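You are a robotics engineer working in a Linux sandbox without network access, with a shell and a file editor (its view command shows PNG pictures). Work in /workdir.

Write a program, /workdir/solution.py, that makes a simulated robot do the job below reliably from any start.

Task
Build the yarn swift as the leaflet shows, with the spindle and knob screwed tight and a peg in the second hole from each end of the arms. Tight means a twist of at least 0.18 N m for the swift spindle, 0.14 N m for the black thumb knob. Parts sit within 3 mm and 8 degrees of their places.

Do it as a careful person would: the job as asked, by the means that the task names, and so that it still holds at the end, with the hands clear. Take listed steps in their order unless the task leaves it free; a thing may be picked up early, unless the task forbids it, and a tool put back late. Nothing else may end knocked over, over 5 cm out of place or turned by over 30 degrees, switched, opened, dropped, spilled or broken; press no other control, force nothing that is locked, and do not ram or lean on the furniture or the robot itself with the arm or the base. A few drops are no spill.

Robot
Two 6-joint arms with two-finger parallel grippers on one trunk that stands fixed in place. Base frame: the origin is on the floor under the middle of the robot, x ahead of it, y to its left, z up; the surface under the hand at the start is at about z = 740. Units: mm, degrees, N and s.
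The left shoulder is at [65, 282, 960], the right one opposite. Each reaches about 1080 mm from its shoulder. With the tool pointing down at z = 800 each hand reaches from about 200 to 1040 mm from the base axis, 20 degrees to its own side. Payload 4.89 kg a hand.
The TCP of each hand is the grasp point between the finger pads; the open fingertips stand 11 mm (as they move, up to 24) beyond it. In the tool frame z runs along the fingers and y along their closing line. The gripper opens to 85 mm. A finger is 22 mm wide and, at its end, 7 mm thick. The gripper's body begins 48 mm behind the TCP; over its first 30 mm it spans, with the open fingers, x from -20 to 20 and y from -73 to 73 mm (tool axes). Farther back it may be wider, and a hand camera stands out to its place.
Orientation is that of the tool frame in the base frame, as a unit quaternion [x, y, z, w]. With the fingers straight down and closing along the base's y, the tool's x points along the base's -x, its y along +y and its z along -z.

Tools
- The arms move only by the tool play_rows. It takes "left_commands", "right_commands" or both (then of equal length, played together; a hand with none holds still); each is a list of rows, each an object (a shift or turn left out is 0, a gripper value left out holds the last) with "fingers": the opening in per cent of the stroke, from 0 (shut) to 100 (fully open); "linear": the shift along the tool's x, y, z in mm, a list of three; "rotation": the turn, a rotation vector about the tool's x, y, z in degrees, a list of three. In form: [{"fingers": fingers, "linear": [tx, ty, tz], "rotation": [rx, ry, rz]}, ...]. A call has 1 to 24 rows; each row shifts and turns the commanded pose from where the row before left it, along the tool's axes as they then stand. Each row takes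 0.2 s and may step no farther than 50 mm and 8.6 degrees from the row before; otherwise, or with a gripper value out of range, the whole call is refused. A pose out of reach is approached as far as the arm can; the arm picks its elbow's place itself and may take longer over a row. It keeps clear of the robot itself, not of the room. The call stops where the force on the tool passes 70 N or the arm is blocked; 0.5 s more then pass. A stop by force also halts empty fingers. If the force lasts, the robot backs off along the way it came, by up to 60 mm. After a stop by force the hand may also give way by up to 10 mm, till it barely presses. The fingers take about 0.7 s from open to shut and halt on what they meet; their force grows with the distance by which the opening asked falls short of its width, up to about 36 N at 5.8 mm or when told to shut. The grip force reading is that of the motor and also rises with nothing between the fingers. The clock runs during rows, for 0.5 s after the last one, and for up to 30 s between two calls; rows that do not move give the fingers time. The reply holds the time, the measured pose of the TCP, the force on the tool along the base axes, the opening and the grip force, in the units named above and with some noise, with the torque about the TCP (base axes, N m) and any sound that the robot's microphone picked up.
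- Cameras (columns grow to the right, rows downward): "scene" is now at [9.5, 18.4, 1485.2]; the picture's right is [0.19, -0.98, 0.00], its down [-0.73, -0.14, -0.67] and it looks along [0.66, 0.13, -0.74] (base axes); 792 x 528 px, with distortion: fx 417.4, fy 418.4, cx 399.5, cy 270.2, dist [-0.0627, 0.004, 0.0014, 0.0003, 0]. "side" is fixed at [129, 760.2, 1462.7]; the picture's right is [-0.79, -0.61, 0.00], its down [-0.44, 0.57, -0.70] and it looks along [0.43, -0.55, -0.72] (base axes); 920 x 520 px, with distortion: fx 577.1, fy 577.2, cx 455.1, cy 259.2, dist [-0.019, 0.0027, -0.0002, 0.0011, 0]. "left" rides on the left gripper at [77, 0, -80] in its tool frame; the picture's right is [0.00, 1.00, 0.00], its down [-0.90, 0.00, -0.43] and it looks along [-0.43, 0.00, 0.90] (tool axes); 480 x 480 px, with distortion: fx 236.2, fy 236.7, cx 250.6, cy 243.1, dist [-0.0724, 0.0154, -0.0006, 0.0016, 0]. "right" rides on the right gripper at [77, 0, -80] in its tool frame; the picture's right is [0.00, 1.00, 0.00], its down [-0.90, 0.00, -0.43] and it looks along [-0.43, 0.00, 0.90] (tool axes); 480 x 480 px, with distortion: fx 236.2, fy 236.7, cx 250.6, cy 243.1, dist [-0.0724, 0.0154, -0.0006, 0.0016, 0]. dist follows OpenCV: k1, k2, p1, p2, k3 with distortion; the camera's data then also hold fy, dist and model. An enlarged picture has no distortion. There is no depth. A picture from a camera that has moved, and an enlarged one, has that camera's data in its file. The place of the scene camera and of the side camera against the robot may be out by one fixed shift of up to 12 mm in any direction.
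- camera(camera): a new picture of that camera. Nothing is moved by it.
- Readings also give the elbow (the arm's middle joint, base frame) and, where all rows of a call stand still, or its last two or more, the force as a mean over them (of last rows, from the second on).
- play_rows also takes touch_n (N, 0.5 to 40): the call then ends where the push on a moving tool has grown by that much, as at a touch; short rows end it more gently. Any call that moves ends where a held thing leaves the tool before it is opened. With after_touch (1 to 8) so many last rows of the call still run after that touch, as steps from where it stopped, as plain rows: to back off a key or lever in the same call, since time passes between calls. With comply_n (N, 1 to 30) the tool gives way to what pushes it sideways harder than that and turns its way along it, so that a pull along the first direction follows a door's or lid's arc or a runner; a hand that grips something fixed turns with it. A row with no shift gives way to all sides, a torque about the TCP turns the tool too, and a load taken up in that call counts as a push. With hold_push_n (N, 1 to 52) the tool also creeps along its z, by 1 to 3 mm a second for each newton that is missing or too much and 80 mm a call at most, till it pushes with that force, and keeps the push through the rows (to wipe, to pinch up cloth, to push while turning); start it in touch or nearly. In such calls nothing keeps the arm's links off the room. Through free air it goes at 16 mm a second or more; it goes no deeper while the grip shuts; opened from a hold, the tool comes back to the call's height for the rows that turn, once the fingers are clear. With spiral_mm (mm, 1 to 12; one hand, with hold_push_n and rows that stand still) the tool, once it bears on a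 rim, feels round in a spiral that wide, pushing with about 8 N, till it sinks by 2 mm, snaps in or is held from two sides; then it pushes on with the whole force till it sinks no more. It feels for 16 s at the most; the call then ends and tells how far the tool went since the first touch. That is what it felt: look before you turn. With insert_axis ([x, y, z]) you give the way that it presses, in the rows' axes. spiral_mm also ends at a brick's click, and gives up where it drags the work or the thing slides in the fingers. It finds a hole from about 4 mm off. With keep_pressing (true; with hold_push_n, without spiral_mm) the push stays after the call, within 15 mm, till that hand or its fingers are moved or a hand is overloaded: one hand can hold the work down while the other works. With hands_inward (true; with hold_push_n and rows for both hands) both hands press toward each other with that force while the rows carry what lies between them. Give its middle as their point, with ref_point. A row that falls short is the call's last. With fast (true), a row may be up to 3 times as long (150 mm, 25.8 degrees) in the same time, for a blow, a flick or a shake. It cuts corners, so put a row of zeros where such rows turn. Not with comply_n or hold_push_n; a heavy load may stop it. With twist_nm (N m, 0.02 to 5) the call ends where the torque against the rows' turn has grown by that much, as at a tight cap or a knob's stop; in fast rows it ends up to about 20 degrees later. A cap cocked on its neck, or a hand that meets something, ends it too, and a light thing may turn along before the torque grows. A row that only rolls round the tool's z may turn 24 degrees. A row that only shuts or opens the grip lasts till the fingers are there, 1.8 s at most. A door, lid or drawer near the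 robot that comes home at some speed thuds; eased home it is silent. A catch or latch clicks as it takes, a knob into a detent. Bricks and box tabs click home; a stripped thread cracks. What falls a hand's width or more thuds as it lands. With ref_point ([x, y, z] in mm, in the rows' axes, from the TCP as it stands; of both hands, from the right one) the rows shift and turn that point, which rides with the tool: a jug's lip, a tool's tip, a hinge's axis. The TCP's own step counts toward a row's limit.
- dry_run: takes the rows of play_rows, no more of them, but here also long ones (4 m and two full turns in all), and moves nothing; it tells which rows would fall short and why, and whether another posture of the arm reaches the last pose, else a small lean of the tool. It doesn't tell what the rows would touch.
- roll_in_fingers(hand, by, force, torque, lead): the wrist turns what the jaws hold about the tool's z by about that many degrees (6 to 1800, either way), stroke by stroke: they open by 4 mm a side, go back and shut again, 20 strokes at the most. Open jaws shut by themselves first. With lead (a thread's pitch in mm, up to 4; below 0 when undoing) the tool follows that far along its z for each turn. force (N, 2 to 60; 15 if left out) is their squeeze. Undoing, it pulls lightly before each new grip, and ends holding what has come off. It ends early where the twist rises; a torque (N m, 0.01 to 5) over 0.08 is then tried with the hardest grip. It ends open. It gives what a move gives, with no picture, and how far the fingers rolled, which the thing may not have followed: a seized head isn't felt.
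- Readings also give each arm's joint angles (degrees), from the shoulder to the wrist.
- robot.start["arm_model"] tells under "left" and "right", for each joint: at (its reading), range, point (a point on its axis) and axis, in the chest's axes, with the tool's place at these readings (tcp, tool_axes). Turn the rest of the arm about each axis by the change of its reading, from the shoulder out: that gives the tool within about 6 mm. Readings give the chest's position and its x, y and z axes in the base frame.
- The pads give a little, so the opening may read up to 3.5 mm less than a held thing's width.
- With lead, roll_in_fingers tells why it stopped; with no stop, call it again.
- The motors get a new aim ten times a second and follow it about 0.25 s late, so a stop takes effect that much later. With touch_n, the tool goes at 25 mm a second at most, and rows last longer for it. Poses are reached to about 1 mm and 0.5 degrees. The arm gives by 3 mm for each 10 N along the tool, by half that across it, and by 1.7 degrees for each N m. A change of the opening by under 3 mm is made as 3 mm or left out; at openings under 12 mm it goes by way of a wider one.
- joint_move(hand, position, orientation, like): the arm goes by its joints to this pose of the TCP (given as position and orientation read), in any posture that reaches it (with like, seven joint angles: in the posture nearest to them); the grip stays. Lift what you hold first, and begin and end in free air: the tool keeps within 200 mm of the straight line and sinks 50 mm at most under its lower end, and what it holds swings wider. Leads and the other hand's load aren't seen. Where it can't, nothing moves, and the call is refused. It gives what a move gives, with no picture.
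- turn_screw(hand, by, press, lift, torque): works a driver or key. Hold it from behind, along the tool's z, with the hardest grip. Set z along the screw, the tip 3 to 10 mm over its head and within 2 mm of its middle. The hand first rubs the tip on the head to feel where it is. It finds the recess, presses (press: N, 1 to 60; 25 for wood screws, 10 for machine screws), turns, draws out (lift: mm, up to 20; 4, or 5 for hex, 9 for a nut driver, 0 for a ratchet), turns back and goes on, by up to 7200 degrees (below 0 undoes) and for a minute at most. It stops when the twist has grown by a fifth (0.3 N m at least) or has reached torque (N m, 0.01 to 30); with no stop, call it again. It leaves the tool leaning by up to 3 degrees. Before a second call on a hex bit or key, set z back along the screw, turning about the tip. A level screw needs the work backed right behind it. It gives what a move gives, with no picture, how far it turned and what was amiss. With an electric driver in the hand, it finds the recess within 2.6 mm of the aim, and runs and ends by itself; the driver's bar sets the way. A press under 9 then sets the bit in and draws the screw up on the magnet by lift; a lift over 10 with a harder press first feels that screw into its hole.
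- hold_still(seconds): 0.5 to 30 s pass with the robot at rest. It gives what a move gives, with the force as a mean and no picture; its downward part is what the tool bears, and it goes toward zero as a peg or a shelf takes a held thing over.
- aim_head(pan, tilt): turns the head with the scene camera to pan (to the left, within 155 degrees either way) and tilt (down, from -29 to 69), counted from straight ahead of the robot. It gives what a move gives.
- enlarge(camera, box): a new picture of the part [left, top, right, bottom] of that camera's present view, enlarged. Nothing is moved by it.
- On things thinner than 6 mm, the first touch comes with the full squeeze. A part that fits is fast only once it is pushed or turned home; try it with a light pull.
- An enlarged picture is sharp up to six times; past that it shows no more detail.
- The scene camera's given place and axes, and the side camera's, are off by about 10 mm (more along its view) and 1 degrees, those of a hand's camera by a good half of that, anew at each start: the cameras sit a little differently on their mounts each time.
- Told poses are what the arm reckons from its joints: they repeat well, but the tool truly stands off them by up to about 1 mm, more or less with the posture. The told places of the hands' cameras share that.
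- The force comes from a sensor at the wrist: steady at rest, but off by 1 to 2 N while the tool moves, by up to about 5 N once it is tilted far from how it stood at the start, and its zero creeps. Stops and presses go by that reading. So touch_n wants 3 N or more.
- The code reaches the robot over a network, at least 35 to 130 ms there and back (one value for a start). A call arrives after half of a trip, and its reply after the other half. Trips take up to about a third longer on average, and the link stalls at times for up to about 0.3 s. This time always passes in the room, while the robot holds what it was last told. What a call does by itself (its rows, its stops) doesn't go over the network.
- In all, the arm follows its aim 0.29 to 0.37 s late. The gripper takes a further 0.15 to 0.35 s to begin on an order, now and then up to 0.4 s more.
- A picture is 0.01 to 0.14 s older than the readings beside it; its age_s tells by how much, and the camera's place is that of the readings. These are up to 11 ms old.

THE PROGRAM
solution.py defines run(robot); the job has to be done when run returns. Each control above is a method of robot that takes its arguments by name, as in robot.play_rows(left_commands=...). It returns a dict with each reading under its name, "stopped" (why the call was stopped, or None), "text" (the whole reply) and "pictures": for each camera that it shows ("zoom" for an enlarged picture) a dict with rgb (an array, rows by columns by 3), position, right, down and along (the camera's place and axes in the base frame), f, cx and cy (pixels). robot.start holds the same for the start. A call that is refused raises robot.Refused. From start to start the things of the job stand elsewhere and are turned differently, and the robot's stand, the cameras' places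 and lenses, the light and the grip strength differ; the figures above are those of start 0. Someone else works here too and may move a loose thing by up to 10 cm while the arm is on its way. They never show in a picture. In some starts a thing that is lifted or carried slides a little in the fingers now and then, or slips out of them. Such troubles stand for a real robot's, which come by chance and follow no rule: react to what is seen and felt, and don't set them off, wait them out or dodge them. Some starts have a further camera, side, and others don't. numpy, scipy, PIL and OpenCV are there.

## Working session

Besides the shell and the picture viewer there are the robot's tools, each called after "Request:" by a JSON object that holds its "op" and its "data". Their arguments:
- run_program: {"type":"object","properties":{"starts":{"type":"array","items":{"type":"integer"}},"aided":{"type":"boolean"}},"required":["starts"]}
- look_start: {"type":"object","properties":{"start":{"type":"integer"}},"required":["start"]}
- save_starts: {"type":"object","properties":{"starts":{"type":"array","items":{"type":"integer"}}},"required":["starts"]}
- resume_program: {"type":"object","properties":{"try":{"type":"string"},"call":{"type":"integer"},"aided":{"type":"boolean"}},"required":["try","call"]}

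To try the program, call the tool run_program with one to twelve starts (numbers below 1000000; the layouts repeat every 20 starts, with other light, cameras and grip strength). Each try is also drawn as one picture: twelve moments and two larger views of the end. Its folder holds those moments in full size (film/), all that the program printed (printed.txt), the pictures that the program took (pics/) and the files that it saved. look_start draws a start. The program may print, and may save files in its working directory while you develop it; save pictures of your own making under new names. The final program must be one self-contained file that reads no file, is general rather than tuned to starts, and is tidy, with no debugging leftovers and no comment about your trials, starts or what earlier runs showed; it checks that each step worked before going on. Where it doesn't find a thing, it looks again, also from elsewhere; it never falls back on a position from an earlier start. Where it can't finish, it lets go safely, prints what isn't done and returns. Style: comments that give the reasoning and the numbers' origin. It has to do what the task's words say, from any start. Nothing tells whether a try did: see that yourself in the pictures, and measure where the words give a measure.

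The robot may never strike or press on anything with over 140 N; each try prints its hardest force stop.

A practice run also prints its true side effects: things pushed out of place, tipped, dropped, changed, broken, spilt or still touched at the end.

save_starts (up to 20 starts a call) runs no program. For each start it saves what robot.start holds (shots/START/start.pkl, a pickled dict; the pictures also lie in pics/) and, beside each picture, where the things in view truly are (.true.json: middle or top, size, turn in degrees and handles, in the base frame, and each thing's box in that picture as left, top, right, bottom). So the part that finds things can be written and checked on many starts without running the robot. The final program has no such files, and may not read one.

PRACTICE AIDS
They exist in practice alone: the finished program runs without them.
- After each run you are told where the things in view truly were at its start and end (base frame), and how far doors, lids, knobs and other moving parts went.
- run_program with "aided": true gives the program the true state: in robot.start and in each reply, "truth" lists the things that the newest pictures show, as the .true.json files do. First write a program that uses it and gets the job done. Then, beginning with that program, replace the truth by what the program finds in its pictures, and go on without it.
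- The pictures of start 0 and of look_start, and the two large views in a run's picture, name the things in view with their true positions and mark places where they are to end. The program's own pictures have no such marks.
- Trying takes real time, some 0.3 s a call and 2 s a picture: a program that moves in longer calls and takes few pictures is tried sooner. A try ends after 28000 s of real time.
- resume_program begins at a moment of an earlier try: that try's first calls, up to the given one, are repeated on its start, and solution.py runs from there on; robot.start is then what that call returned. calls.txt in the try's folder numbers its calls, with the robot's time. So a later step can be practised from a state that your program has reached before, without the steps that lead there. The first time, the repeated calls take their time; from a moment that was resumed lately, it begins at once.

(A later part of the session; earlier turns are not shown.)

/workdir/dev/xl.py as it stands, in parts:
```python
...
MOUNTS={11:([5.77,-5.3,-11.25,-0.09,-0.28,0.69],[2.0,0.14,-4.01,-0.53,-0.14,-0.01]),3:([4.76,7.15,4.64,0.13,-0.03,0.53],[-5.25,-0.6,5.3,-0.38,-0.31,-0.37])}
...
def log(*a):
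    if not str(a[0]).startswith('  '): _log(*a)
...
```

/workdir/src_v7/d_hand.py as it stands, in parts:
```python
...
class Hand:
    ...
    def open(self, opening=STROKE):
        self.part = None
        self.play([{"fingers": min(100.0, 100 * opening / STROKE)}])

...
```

```bash
cd /workdir && cat runs/042_start18/log.txt | cut -c1-330; tail -25 dev/xl.py | cut -c1-200 | grep -n "def " ; cat runs/041_start18/log.txt | cut -c1-250 | head -30
```

```text
 632.4 c12 stop False
 641.0 c17 PITCH -25 False
 651.9 c26 loose -10
 673.3 c57 steps 0,-11@-8 1,-6@-5 9,12@-3 9,-5@-1 16,20@2 12,14@3 8,5@3 12,18@3 12,14@3 5,4@3 2,7@3 1,-2@4 -5,2@3 -1,0@3
 680.4 c64 loose -9
 734.8 c94 twist 0.15:S10(-17)@0 0.25:S7(-13)@2 0.30:S14(-10)@7 0.35:-24(15)@7 0.40:-23(6)@8 0.50:-24(14)@8
 761.9 c115 loose 7
 781.4 c130 fast 7,6@8 0,-6@8 5,7@8
 803.9 c141 PITCH 30 False
 822.1 c155 loose -11
 843.7 c186 steps 1,8@-8 4,-4@-5 7,3@-3 0,16@-2 -1,19@-2 -2,16@-2 11,13@0 12,22@1 16,22@3 14,22@4 17,30@6 19,27@7 12,27@7 12,22@8
 857.1 c198 loose -10
 909.7 c228 twist 0.15:S18(-12)@0 0.25:S3(-18)@3 0.30:-23(12)@4 0.35:-24(14)@4 0.40:-23(12)@5 0.50:-23(12)@5
 922.4 c240 loose -10
 942.4 c255 fast 23,44@8 20,42@8 21,26@8
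 953.6 c261 PITCH 45 False
 971.1 c275 loose -10
 993.7 c306 steps -3,-5@-7 5,-3@-5 9,2@-3 -2,-3@-2 -2,-5@-2 6,5@-1 1,8@0 0,14@1 12,9@3 13,18@4 7,25@6 14,30@7 14,26@8 0,17@8
1007.8 c318 loose -10
1061.5 c348 twist 0.15:S19(-29)@1 0.25:-24(5)@4 0.30:S3(-7)@4 0.35:-24(7)@5 0.40:-24(7)@5 0.50:-24(4)@7
1074.8 c360 loose -10
1094.5 c375 fast 11,9@7 15,37@8 21,34@8
1107.3 c383 PITCH 58 False
1139.3 c406 loose 2
1163.4 c437 steps 16,20@2 17,18@2 16,20@2 10,19@3 3,20@3 -10,6@2 -2,11@3 -9,17@3 6,26@3 9,28@5 10,30@5 2,32@6 0,43@6 -3,37@6
1189.6 c458 loose 0
1247.1 c488 twist 0.15:-23(7)@4 0.25:-23(7)@4 0.30:-23(6)@4 0.35:-23(1)@5 0.40:-23(7)@5 0.50:-23(4)@5
1272.5 c509 loose 0
1292.7 c524 fast 0,19@6 -3,32@6 5,36@6
1296.1 c526 real 1147.1893153190613 cpu 4.054451322
9:def posed(h,tilt,off=0.5,fingers=32):
10:    def f(g,R,pivot):
15:def from_truth(b):
20:def full_swift(robot):
25:def tru(k): return [t for t in NOW['truth'] if k in t['name'].split()][0]
 631.1 c11 stop False
 661.7 c23 hold2 mean [0.01, 0.01, 0.0, -0.12, -0.14, 0.29, 0.24, 0.4, 0.3, -0.05, 0.12, 0.01] sd [0.012, 0.011, 0.003, 0.12, 0.099, 0.136, 0.132, 0.2, 0.132, 0.027, 0.014, 0.01]
 674.9 c31 rows4 mean [0.01, 0.0, 0.0, -0.1, -0.1, 0.21, 0.15, 0.58, 0.28, -0.07, 0.11, 0.0] sd [0.022, 0.012, 0.0, 0.2, 0.158, 0.215, 0.141, 0.097, 0.211, 0.023, 0.021, 0.011]
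 684.0 c39 hold.5 mean [0.01, 0.01, 0.0, -0.14, -0.14, 0.39, 0.18, 0.44, 0.32, -0.06, 0.12, 0.01] sd [0.026, 0.005, 0.006, 0.158, 0.187, 0.154, 0.097, 0.086, 0.12, 0.011, 0.015, 0.004]
 684.0 c39 t: 684.0
left_position: [687.7, 184.2, 767.3]
left_orientation: [0.923, 0.384, 0.001, 0.0]
left_contact_force: [-0.2, -0.3, 0.2]
left_mean force: [0.02, -0.16, 0.39]
left_torque: [0.03, -0.04, 0.0]
left_width: 54.4
left_grip_force: 0.0
left_joint angles: [9.1, 40.5, 0.0, 93.8, 134.5, 90.1, -125.7]
left_elbow: [332.0, 369.1, 1283.1]
right_position: [601.3, 92.5, 793.5]
right_orientation: [-0.592, 0.777, 0.129, 0.173]
right_contact_force: [0.2, 0.4, 0.6]
right_mean force: [0.18, 0.48, 0.28]
right_torque: [-0.07, 0.13, 0.01]
right_width: 40.7
right_grip_force: 0.0
right_joint angles: [27.2, 42.5, 0.0, 95.3, 155.5, 72.1, -44.6]
right_elbow: [312.1, -282.1, 1273.1]
chest position: [0.0, 0.1, 960.0]
chest axes: [[1.0, 0.0, 0.0], [0.0, 1.0, 0.0], [0.0, 0.0, 1.0]]
head pan, tilt: [7.7, 50.0]
 687.1 c42 foot -135 spin -59
 690.6 c45 gripped [[-7, -3, 7], [2, 2, 1]] [ 0.1  0.3 -0.3] [-0.3  0.6  0.8]
 696.7 c51 yaw 71.2 z 793.5 w 25.2 first -0.18 0.18 [[-21, -8, -5, -14], [9, 13, 8, 10]] FR [-0.2  0.6 -0.4] FL [ 0.1 -0.1 -0.2] foot -135 spin -62
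 702.8 c57 yaw 67.4 z 793.4 w 25.2 first -0.27 0.24 [[-30, -20, -9, -28], [16, 17, 6, 12]] FR [-0.2  0.7 -0.4] FL [ 1.3 -0.2  0.1] foot -135 spin -66
```

```bash
cd /workdir && grep -n "mount\|yaws\|check spindle" runs/048_start61/log.txt | cut -c1-170 | head -6; cat >> dev/xl.py <<'EOF'
MOUNTS[67]=([3.24, 0.41, -3.77, 0.48, 0.12, -0.36],[5.6, -2.42, 1.17, -0.21, 0.01, 0.17])
EOF
python3 - <<'EOF'
import re
L=[l for l in open('runs/048_start61/log.txt') if ' mount ' in l]
g=lambda l:re.search(r'mount \w+ (\[.*?\])',l)[1]
open('dev/xl.py','a').write('MOUNTS[61]=(%s,%s)\n'%(g(L[-1]),g(L[-2])))
EOF
tail -3 dev/xl.py
```

```text
13:  42.2 c27   mount left [5.44, -1.1, -3.0, 0.37, -0.11, 0.41] [605.4  15.  741. ] tilt 0.0 yaw -1.8
39: 138.7 c83   mount right [0.38, -5.05, -9.61, -0.28, 0.4, 0.03] [553.6 100.7 740. ] tilt 0.0 yaw -45.3
40: 166.0 c99   mount left [4.71, -1.18, -3.34, 0.32, 0.03, 0.49] [553.8 101.2 740. ] tilt 0.0 yaw -44.8
96: 412.4 c237   fit#31 check spindle q 0.68 [553.4 100.9 742. ] tilt 0.0 yaw 0.0 d [ 0.7 -0.2  0. ] | ERR [-0.6 -0.1  0. ] tilt 0
98: 412.4 c238   yaws [('notched', 133.0), ('pale', -2.0), ('spindle', -84.0), ('knob', 107.0)]
119: 492.4 c285   fit#38 check spindle q 0.68 [552.6 101.8 742. ] tilt 0.0 yaw 0.0 d [-0.5  0.4  0. ] | ERR [-0.4  0.8  0. ] tilt 0
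def tru(k): return [t for t in NOW['truth'] if k in t['name'].split()][0]
MOUNTS[67]=([3.24, 0.41, -3.77, 0.48, 0.12, -0.36],[5.6, -2.42, 1.17, -0.21, 0.01, 0.17])
MOUNTS[61]=([4.71, -1.18, -3.34, 0.32, 0.03, 0.49],[0.38, -5.05, -9.61, -0.28, 0.4, 0.03])
```

```bash
cd /workdir && wc src/*.py && cat src/a_head.py src/b_parts.py src/d_hand.py
```

```text
   113    390   3078 src/a_head.py
   178   1457   9455 src/b_parts.py
   327   2207  16616 src/c_vision.py
   243   1508  11823 src/d_hand.py
   653   4573  36062 src/e_bench.py
   626   3829  31991 src/f_job.py
    94    426   6275 src/z_debug.py
  2234  14390 115300 total
"""Builds the yarn swift in the leaflet's order.

Units are mm, degrees and newtons, in the robot's base frame.  The left hand
handles the four bars and the right hand the small parts.  Every part is found
by its colour, measured by laying its outline over the edges in pictures of the
hand cameras, measured again in the fingers, set down under a touch guard and
then looked for in its seat.
"""
from collections import namedtuple

import cv2
import numpy as np
from scipy.optimize import least_squares
from scipy.spatial import cKDTree
from scipy.spatial.transform import Rotation

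TABLE = 740.0  # height of the table, from the robot's description
X, Y, Z = np.eye(3)
RANDOM = np.random.default_rng(0)


class Trouble(Exception):
    """A step went wrong in a way that a new attempt may put right."""


class Slipped(Trouble):
    """A part has fallen out of the fingers."""


class GiveUp(Exception):
    """The job cannot be finished."""


# ------------------------------------------------------------------ geometry

def turn(vector):
    """Rotation matrix (or a stack of them) for a rotation vector in degrees."""
    return Rotation.from_rotvec(vector, degrees=True).as_matrix()


def turn_of(matrix):
    return Rotation.from_matrix(matrix).as_rotvec(degrees=True)


def unit(vector):
    return vector / (np.linalg.norm(vector, axis=-1, keepdims=True) + 1e-9)


def heading(vector):
    return float(np.degrees(np.arctan2(vector[1], vector[0])))


def wrap(angle, period=360.0):
    return (angle + period / 2) % period - period / 2


def tilt_of(axis):
    """Angle between an axis and the vertical."""
    return float(np.degrees(np.arccos(np.clip(axis[2], -1, 1))))


def at_height(point, z):
    return np.array([point[0], point[1], z], float)


class Pose(namedtuple("Pose", "p R")):
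    """A place and a set of axes; `a @ b` is pose b taken in the frame of a."""

    def __matmul__(self, other):
        return Pose(self.p + self.R @ other.p, self.R @ other.R)

    def inverse(self):
        return Pose(-self.R.T @ self.p, self.R.T)

    def shifted(self, shift):
        return Pose(self.p + shift, self.R)

    def points(self, local):
        return self.p + np.asarray(local, float) @ self.R.T

    def moved(self, local):
        """The same axes at a point that is given in them."""
        return Pose(self.points(local), self.R)

    @property
    def axis(self):
        return self.R[:, 2]

    @property
    def tilt(self):
        return tilt_of(self.axis)

    @property
    def yaw(self):
        return heading(self.R[:, 0])

    @property
    def roll(self):
        """The turn about its own x, to the nearest quarter."""
        return 90 * round(heading(self.R[2, :0:-1]) / 90)


def upright(point, yaw=0.0):
    return Pose(np.array(point, float), turn(Z * yaw))


def downward(yaw=0.0, pitch=0.0):
    """Tool axes, fingers down.  At yaw 0 the camera is on the robot's side.

    A positive pitch raises the camera and points the fingers toward its side.
    """
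    return turn(Z * yaw) @ np.diag([-1.0, 1.0, -1.0]) @ turn(Y * pitch)


# --------------------------------------------------------------------- parts
# A part's origin is the middle of its underside; z is up and a bar lies along
# x.  Sizes were measured on the kit's parts.  An outline is a list of points
# with their tangents, one row of six numbers each.

def arc(centre, radius, count, span=360.0, u=X, v=Y):
    angle = np.radians(((np.arange(count) + 0.5) / count - 0.5) * span)[:, None]
    return np.hstack([centre + radius * (np.cos(angle) * u + np.sin(angle) * v),
                      np.cos(angle) * v - np.sin(angle) * u])


def line(start, end, count):
    start, end = np.array(start, float), np.array(end, float)
    share = ((np.arange(count) + 0.5) / count)[:, None]
    return np.hstack([start + share * (end - start), np.tile(unit(end - start), (count, 1))])


class Bar:
    """A foot or an arm, with a half-lap notch in its top or its underside."""
    round = tall = False

    def __init__(self, name, colour, length, width, height, holes, notch_up):
        self.name, self.colour, self.holes, self.notch_up = name, colour, holes, notch_up
        self.length, self.width, self.height, self.bare = length, width, height, self

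    def outline(self, eye):
        end, side, top = self.length / 2, self.width / 2, self.height
        notch = side + 0.5
        edges = []
        for s in (1, -1):
            # The edges have a 1.5 mm chamfer; a side that faces the camera
            # shows its lower edge as well.
            levels = [(side, top - 1.4)] + [(side, 1.0)] * int(s * eye[1] > side + 20)
            for y, z in levels:
                edges += [line([k * (notch + 2), s * y, z], [k * (end - 8), s * y, z], 16) for k in (1, -1)]
            edges.append(line([s * end, 8 - side, top - 1], [s * end, side - 8, top - 1], 6))
            if self.notch_up:
                edges += [line([s * notch, 3 - side, top], [s * notch, side - 3, top], 6),
                          line([3 - notch, s * side, top / 2], [notch - 3, s * side, top / 2], 4)]
        for x, radius in self.holes:
            z = (top / 2 if self.notch_up and x == 0 else top) - (1.0 if radius > 3.55 else 0.0)
            edges.append(arc([x, 0, z], radius, 24 if x == 0 else 12))
        return np.vstack(edges)

    def rolled(self, roll):
        """An upright bar that looks like this one rolled by quarter turns, and its pose in this one's frame."""
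        flat = roll % 180 == 0
        width, height = (self.width, self.height) if flat else (self.height, self.width)
        double = Bar(self.name, self.colour, self.length, width, height,
                     self.holes if flat else [], flat and self.notch_up == (roll == 0))
        return double, Pose(Z * self.height / 2, turn(-X * roll)).moved(-Z * height / 2)

    def contains(self, points):
        """A bar's outline leaves out by itself what the bar hides."""
        return np.zeros(points.shape[:-1], bool)

    def patches(self, lying=False):
        """Points that show the part's colour, and points that must not."""
        end, top = self.length / 2, self.height
        along = np.linspace(10 - end, end - 10, 14)
        inside = [[x, s * (self.width / 2 - 6), top] for x in along for s in (1, -1)]
        outside = [[s * (end + gap), y, top] for s in (1, -1) for gap in (8, 16) for y in (-6, 6)]
        outside += [[x, s * (self.width / 2 + 8), top] for x in along[1::4] for s in (1, -1)]
        return np.array(inside), np.array(outside)

    def body(self):
        """Points over the part's surface, for clearance checks."""
        return np.array([[x, y, z] for x in np.linspace(-0.5, 0.5, 61) * self.length
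                         for y in np.linspace(-0.5, 0.5, 5) * self.width for z in (0, self.height)])


class Round:
    """A turned part.  Its outline is drawn with x pointing toward the camera.

    circles are its sharp edges (radius, z), walls its solid stretches (radius,
    z, radius, z), ball is (radius, z), and face is the (radius, z) of the
    coloured top that the search looks for.  stem holds the circles and walls
    of a lower end that a socket or hole hides; `bare` is the part with them.
    """
    round = True

    def __init__(self, name, colour, width, height, circles, walls=(), ball=None, face=None, stem=None):
        self.name, self.colour, self.width, self.height = name, colour, width, height
        self.circles, self.walls, self.ball = circles, walls, ball
        self.face = face or (width / 2, height)
        self.length, self.tall = max(width, height), height > 2 * width
        self.bare = self if stem is None else Round(name, colour, width, height, circles + stem[0],
                                                    walls + stem[1], ball, face)

    def lower_end(self, top):
        """The bare part up to that height."""
        return Round(self.name, None, self.width, top, [c for c in self.bare.circles if c[1] <= top],
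                     [w for w in self.bare.walls if w[3] <= top])

    def outline(self, eye):
        edges = [arc(Z * z, r, int(12 + 2 * r)) for r, z in self.circles]
        for r0, z0, r1, z1 in self.walls:
            edges += [line([0, s * r0, z0], [0, s * r1, z1], int(2 + (z1 - z0) / 3)) for s in (1, -1)]
        if self.ball:
            r, z = self.ball
            edges.append(arc(Z * z, r, 36, span=260, u=np.cross(unit(eye - Z * z), Y)))
        return np.vstack(edges)

    def contains(self, points):
        """Which points lie more than 0.5 mm deep in the part."""
        radius, height = np.hypot(points[..., 0], points[..., 1]) + 0.5, points[..., 2]
        inside = [(z0 < height) & (height < z1) & (radius < r0 + (r1 - r0) * (height - z0) / (z1 - z0))
                  for r0, z0, r1, z1 in self.walls]
        if self.ball:
            inside.append(np.hypot(radius, height - self.ball[1]) < self.ball[0])
        return np.any(inside + [height < -1e3], axis=0)

    def patches(self, lying=False):
        if self.ball or lying:
            flanks = [(r0, z) for r0, z0, _, z1 in self.walls for z in np.arange(z0 + 2, z1 - 1, 5.0)]
            # The spindle's thin rod mirrors the board, so only its collar counts.
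            inside = [[0, s * 0.4 * r, z] for r, z in flanks for s in (1, -1) if r > 5]
            outside = [[0, s * (r + 6), z] for r, z in flanks for s in (1, -1)]
            return np.array(inside), np.array(outside + [[0, s, self.height + 6] for s in (-4, 4)])
        r, z = self.face
        return arc(Z * z, max(r - 4, 8.5), 12)[:, :3], arc(Z * z, r + 5, 12, span=240, u=-X)[:, :3]

    def body(self):
        return np.vstack([arc(Z * z, r0, 12)[:, :3] for r0, z0, _, z1 in self.bare.walls
                          for z in np.linspace(z0, z1, int(2 + (z1 - z0) / 10))]
                         + [arc(Z * self.height, 5, 6)[:, :3]])


class Countersunk(Round):
    """A hole with a 45 degree chamfer, whose near rim hides its bore from a low camera."""

    def __init__(self, name, bore, chamfer):
        super().__init__(name, None, bore, 0, [(bore / 2, -chamfer), (bore / 2 + chamfer, 0)])
        self.rim = bore / 2 + chamfer

    def contains(self, points):
        depth = -points[..., 2]
        return (depth > 0) & (np.hypot(points[..., 0], points[..., 1]) > self.rim - depth + 0.1)


ARM_HOLES = [(s * x, 5.0) for x in (95, 128, 161) for s in (1, -1)]
SECOND_HOLE = 128.0  # from the middle of an arm: the second hole from its end

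NOTCHED_FOOT = Bar("notched foot", "pale", 280, 40, 24, [(0, 3.55)], notch_up=True)
CROSS_FOOT = Bar("cross foot", "dark", 280, 40, 24, [(0, 3.6)], notch_up=False)
PALE_ARM = Bar("pale arm", "pale", 360, 34, 18, [(0, 4.4)] + ARM_HOLES, notch_up=True)
DARK_ARM = Bar("dark arm", "dark", 360, 34, 18, [(0, 4.4)] + ARM_HOLES, notch_up=False)
SPACER = Round("spacer", "pale", 34, 22, [(17, 20.8), (4.4, 20.8), (17, 0.6), (4.4, 1.2)], [(17, 1.5, 17, 20.5)])
RING = Round("nylon ring", "white", 42, 9, [(21, 7.8), (4.4, 7.8), (21, 0.3)], [(21, 0.8, 21, 7.4)])
WASHER = Round("brass washer", "brass", 24, 9, [(12, 8.1), (11.2, 9), (4.4, 8.1), (5.2, 9), (11.9, 0.5)],
               [(12, 0.8, 12, 7.7)])
KNOB = Round("thumb knob", "black", 30, 20, [(14, 19.4), (14.8, 14), (14.9, 0.6), (3.6, 0)], [(15, 1, 15, 17)])
SPINDLE = Round("spindle", "steel", 26, 108, [(12.4, 37.8), (2.85, 108.3), (12.6, 22.1)],
                [(3.9, 39, 3.9, 106), (13, 22.6, 13, 37.4)], face=(13, 38), stem=([(2.2, 0.5)], [(3, 1.5, 3, 21)]))
PEG = Round("peg", "pale", 18, 106, [], [(8, 17, 8, 42), (8, 42, 6.6, 86)], ball=(9.2, 97),
            stem=([(8, 16.1), (3.9, 0.3)], [(4.55, 1.5, 4.55, 15)]))
SOCKET = Round("socket", "black", 18, 16, [], [(9, 0, 9, 16)])

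# Single features to aim at, each with its origin in the plane of its mouth.
FOOT_HOLE = Round("foot's hole", None, 7, 0, [(3.55, 0)])
PEG_HOLE = Countersunk("peg hole", 10, 1.2)
ROD_TIP = Round("rod's tip", None, 8, 0, [(2.85, 0.3)], [(3.9, -12, 3.9, -2)])
KNOB_BORE = Round("knob's bore", None, 7, 0, [(3.6, 0)])


def middle(part, pose):
    return pose.moved(Z * part.height / 2)


def on_side(part, centre, direction):
    """The pose of a round part that lies with its top toward `direction`."""
    return Pose(centre, turn(Z * direction) @ turn(Y * 90)).moved(-Z * part.height / 2)


def about_middle(part, pose, rotation):
    """The part's pose after a turn about its middle, given in its own axes."""
    return (middle(part, pose) @ Pose(np.zeros(3), turn(rotation))).moved(-Z * part.height / 2)

# --------------------------------------------------------------------- hands

STROKE = 85.0  # full opening of the fingers


def reach(opening):
    """How far the fingertips stand beyond the TCP; they swing on 57 mm links."""
    return 24.1 - 57.15 + np.sqrt(57.15 ** 2 - (opening / 2 - 6) ** 2)


def hand_boxes(opening):
    """The gripper as boxes (x from, x to, |y| up to, z up to) in the tool frame."""
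    half, tip = opening / 2, reach(opening)
    return [(-11, 11, half + 7, tip),        # pads, and what they close on
            (-11, 11, half + 13, tip - 7),   # their carriers
            (-15, 15, half + 34, tip - 42),  # knuckles
            (-20, 20, 73, -45),              # body
            (-54, 98, 22, -76),              # cable block and camera
            (-36, 36, 40, -95),              # flange
            (-70, 70, 70, -180)]             # wrist


def clearance(tool, boxes, points):
    """Least distance of any point from the boxes; below 0 where they overlap."""
    x, y, z = tool.inverse().points(points).T
    return min(np.max([x0 - x, x - x1, np.abs(y) - y1, z - z1], axis=0).min() for x0, x1, y1, z1 in boxes)


def yaw_of(tool):
    return heading(-tool.R[:, 0])


def backed(tool, distance):
    return tool.shifted(-tool.axis * distance)


def between(start, end, step, swing=8.0):
    """Poses along the straight way from start to end.

    The yaw runs through 0 and never through 180, where the wrist's last joint
    has its limit.  8 degrees a row stays under the 8.6 that a row may turn.
    """
    yaws = yaw_of(start), yaw_of(end)
    leans = [turn(-Z * yaw) @ pose.R for yaw, pose in zip(yaws, (start, end))]
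    change = turn_of(leans[0].T @ leans[1])
    count = int(np.ceil(max(np.linalg.norm(end.p - start.p) / step,
                            (np.linalg.norm(change) + abs(yaws[1] - yaws[0])) / swing, 1)))
    return [Pose(start.p + (end.p - start.p) * k,
                 turn(Z * (yaws[0] + (yaws[1] - yaws[0]) * k)) @ leans[0] @ turn(change * k))
            for k in np.linspace(0, 1, count + 1)]


def rows_along(poses):
    steps = [a.inverse() @ b for a, b in zip(poses, poses[1:])]
    return [{"linear": step.p.tolist(), "rotation": turn_of(step.R).tolist()} for step in steps]


class Hand:
    """One arm with its gripper and camera."""

    def __init__(self, robot, side):
        self.robot, self.side = robot, side
        self.outward = 1 if side == "left" else -1
        self.base = np.array([60.0, 420.0 * self.outward, 960.0])  # where the arm's first two axes meet
        self.mount = np.zeros(6)
        self.part = self.held = None  # what it holds, and that part's pose in the tool frame
        self.origin = None            # where that part lay, and the yaw at which it was taken
        self.level = None             # the height to which that part was last sent
        self.read(robot.hold_still(seconds=0.5))
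        self.lens = self.view()
        self.eye = self.pose.inverse() @ self.lens.told

    def read(self, reply):
        self.pose = Pose(np.array(reply[self.side + "_position"], float),
                         Rotation.from_quat(reply[self.side + "_orientation"]).as_matrix())
        self.width = float(reply[self.side + "_width"])
        self.force = np.array(reply[self.side + "_contact_force"], float)
        self.torque = np.array(reply[self.side + "_torque"], float)
        self.joints = [float(angle) for angle in reply[self.side + "_joint angles"]]

    def play(self, rows, **options):
        """Plays rows; tells whether the touch or twist that was asked for ended them."""
        for k in range(0, len(rows), 24):
            reply = self.robot.play_rows(**{self.side + "_commands": rows[k:k + 24]}, **options)
            self.read(reply)
            why = reply["stopped"]
            if self.part and (self.width < 3 or why and "left the tool" in why):
                name, self.part = self.part.name, None
                raise Slipped(f"the {name} slipped out of the fingers")
            if why and ("touch_n" in options or "twist_nm" in options):
                return True
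            if why:
                raise Trouble(f"the {self.side} arm {why}")
        return False

    def go(self, target, step=None, **options):
        """Goes straight to a pose.  Two rows of rest let the lagging arm arrive before a picture is taken."""
        step = step or (30.0 if self.part else 45.0)
        return self.play(rows_along(between(self.pose, target, step)) + ([] if options else [{}, {}]), **options)

    def settle(self, target):
        """Goes to a pose, and corrects for the millimetre that a move lands off."""
        for _ in range(3):
            self.go(target, 10.0)
            if np.linalg.norm(self.pose.p - target.p) < 0.6:
                return
        if np.linalg.norm(self.pose.p - target.p) > 2.5:
            raise Trouble(f"the {self.side} arm cannot reach its pose")

    def land(self, goal, slack):
        """Lowers the held part onto a point in free air, to within `slack` along that pose's x and y.

        The arm goes toward its commanded pose by whole millimetres from where it
        stands, and strays by 0.15 mm in each call.  So a joint move first sets the
        commanded pose outright, and the hand then bobs until it has strayed onto it.
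        """
        over = self.pose.shifted((goal.p - self.load.p) * [1, 1, 0])
        self.level = self.load.p[2]
        try:
            self.read(self.robot.joint_move(hand=self.side, position=over.p.tolist(), like=self.joints,
                                            orientation=Rotation.from_matrix(over.R).as_quat().tolist()))
        except self.robot.Refused:
            self.go(over)
        self.lower(goal.p[2], 4.0)
        for _ in range(40):
            if (np.abs(goal.inverse().points(self.load.p)[:2]) < slack).all():
                return
            self.play([{"linear": (self.pose.R.T @ Z * rise).tolist()} for rise in (4, -4)])

    def lower(self, z, step, **options):
        """Takes the part that has been landed straight down, or up, to a height."""
        touched = self.go(self.pose.shifted(Z * (z - self.level)), step, **options)
        self.level = self.load.p[2] if touched else z
        return touched

    def feel(self):
        """The mean force at rest, which is steady to about 0.3 N."""
        self.play([{}] * 4)
        return self.force

    @property
    def load(self):
        return self.pose @ self.held

    def overreach(self, tool):
        """The level shift by which a pose lies too far out; zero if it is in reach.

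        From the arm's model: two links of 817 mm in all, one of 100 that stands
        133 to the side, and the wrist 242 behind the TCP.  The links are taken
        27 mm shorter, so that the arm is never quite stretched.
        """
        way = backed(tool, 242).p - self.base
        limit = np.hypot(np.sqrt(max(805 ** 2 - way[2] ** 2, 0)) + 85, 133)
        way[2] = 0
        return unit(way) * max(np.linalg.norm(way) - limit, 0)

    def swing(self, centre, angle, shift=0 * Z, step=8.0):
        """Rows that turn the tool about the vertical through `centre` and shift it, `step` degrees or mm each."""
        shares = np.linspace(0, 1, int(np.ceil(max(abs(angle), np.linalg.norm(shift)) / step)) + 1)
        local = self.pose.shifted(-centre)
        return rows_along([upright(centre + shift * k, angle * k) @ local for k in shares])

    def roll(self, yaw, step=23.0):
        """Rows that roll a downward tool to that yaw; such rows may turn 24 degrees."""
        angle = yaw_of(self.pose) - yaw
        count = int(np.ceil(abs(angle) / step)) or 1
        return [{"rotation": [0, 0, angle / count]}] * count

    def open(self, opening=STROKE):
        self.part = None
        self.play([{"fingers": min(100.0, 100 * opening / STROKE)}])

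    def shut(self):
        self.play([{"fingers": 0}])

    def take(self, part, pose):
        """Notes a part in the shut fingers, which have drawn a long one into line."""
        self.part, self.held, self.origin = part, self.pose.inverse() @ pose, (pose, yaw_of(self.pose))
        if part.tall:
            pads, flat = Z * reach(self.width), np.array([1, 0, 1])
            twist = turn(np.degrees(np.cross(self.held.axis, unit(self.held.axis * flat))))
            self.held = Pose(pads + twist @ (self.held.p - pads) * flat, twist @ self.held.R)

    def view(self, at=None, size=None):
        """A whole picture, or an enlarged one about `size` mm wide round a point."""
        if at is None:
            return View(self.robot.camera(camera=self.side)["pictures"][self.side], self.mount)
        q = (self.pose @ self.eye @ Pose(self.mount[:3], turn(self.mount[3:]))).inverse().points(at)
        side = self.lens.rgb.shape[0]
        # Past six times, an enlargement shows nothing more.
        half = np.clip(self.lens.focal[0] * size / max(q[2], 1.0), side / 6, side - 2) / 2
        u, v = np.clip(self.lens.pixels(q), half, side - half)
        box = [int(u - half), int(v - half), int(u + half), int(v + half)]
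        return View(self.robot.enlarge(camera=self.side, box=box)["pictures"]["zoom"], self.mount)

    def view_of(self, part, pose):
        """A picture that suits the part: whole for a bar, enlarged otherwise."""
        if not part.round:
            return self.view()
        return self.view(pose.points(Z * part.height * 0.6), 60 + part.length * (1.0 if pose.tilt > 45 else 0.5))

    def boxes(self):
        """The gripper's boxes, and one round what it holds."""
        boxes = hand_boxes(self.width)
        if self.part:
            x, y, z = self.held.points(self.part.body()).T
            boxes.append((x.min(), x.max(), np.abs(y).max(), z.max()))
        return boxes

    def holding_pose(self, goal, yaw):
        """The tool pose that puts the held part at `goal`, the tool's yaw near `yaw`.

        A round part may be spun about its axis at will, a bar by half turns.
        """
        spin = wrap(heading(goal.R.T @ turn(Z * yaw) @ Y) - heading(self.held.R.T @ Y))
        spin = spin if self.part.round else 180 * round(spin / 180)
        return goal @ upright((0, 0, 0), spin) @ self.held.inverse()

    def measure_grip(self):
        """Measures how a bar or disc sits in the fingers; it can slide and pivot on the pads."""
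        part, pads = self.part, backed(self.pose, 8 - reach(self.width))
        view = self.view_of(part, self.load)
        # One view confuses the tool's x with its z; what slides does so mainly
        # downward.  The flat pads leave it no tilt toward either of them.
        spread = (2.5 if part.round else 1.5, 2, 7, 0, 9, 0 if part.round else 1.5)
        pose, quality = fit(part, [view], self.load, spread, pads, effort=5000)
        if quality < 0.4 or np.linalg.norm(pose.p - self.load.p) > 5:
            wide = fit(part, [view], self.load, np.multiply(spread, (3, 1, 2.3, 1, 2, 1)), pads, effort=20000)
            pose, quality = wide if wide[1] > quality + 0.04 else (pose, quality)
        if quality < 0.25:
            raise Trouble(f"the {part.name} does not sit in the fingers as it should")
        self.held = self.pose.inverse() @ pose

    def measure_slide(self):
        """Notes if a spindle or peg has slid far between the pads, so that it is carried high enough."""
        end, known = self.part.lower_end(42), self.load
        view = self.view(known.points(Z * 5), 110)
        stayed, slid = (fit(end, [view], known.moved(-Z * slide), (1.5, 1.5, spread, 1.5, 3, 0),
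                            Pose(known.points(Z * 55), facing(view, known.p[None], known.R[None])[0]), effort=4000)
                        for slide, spread in ((2, 6), (35, 27)))
        if slid[1] > stayed[1] + 0.1:
            self.held = self.pose.inverse() @ slid[0]
```

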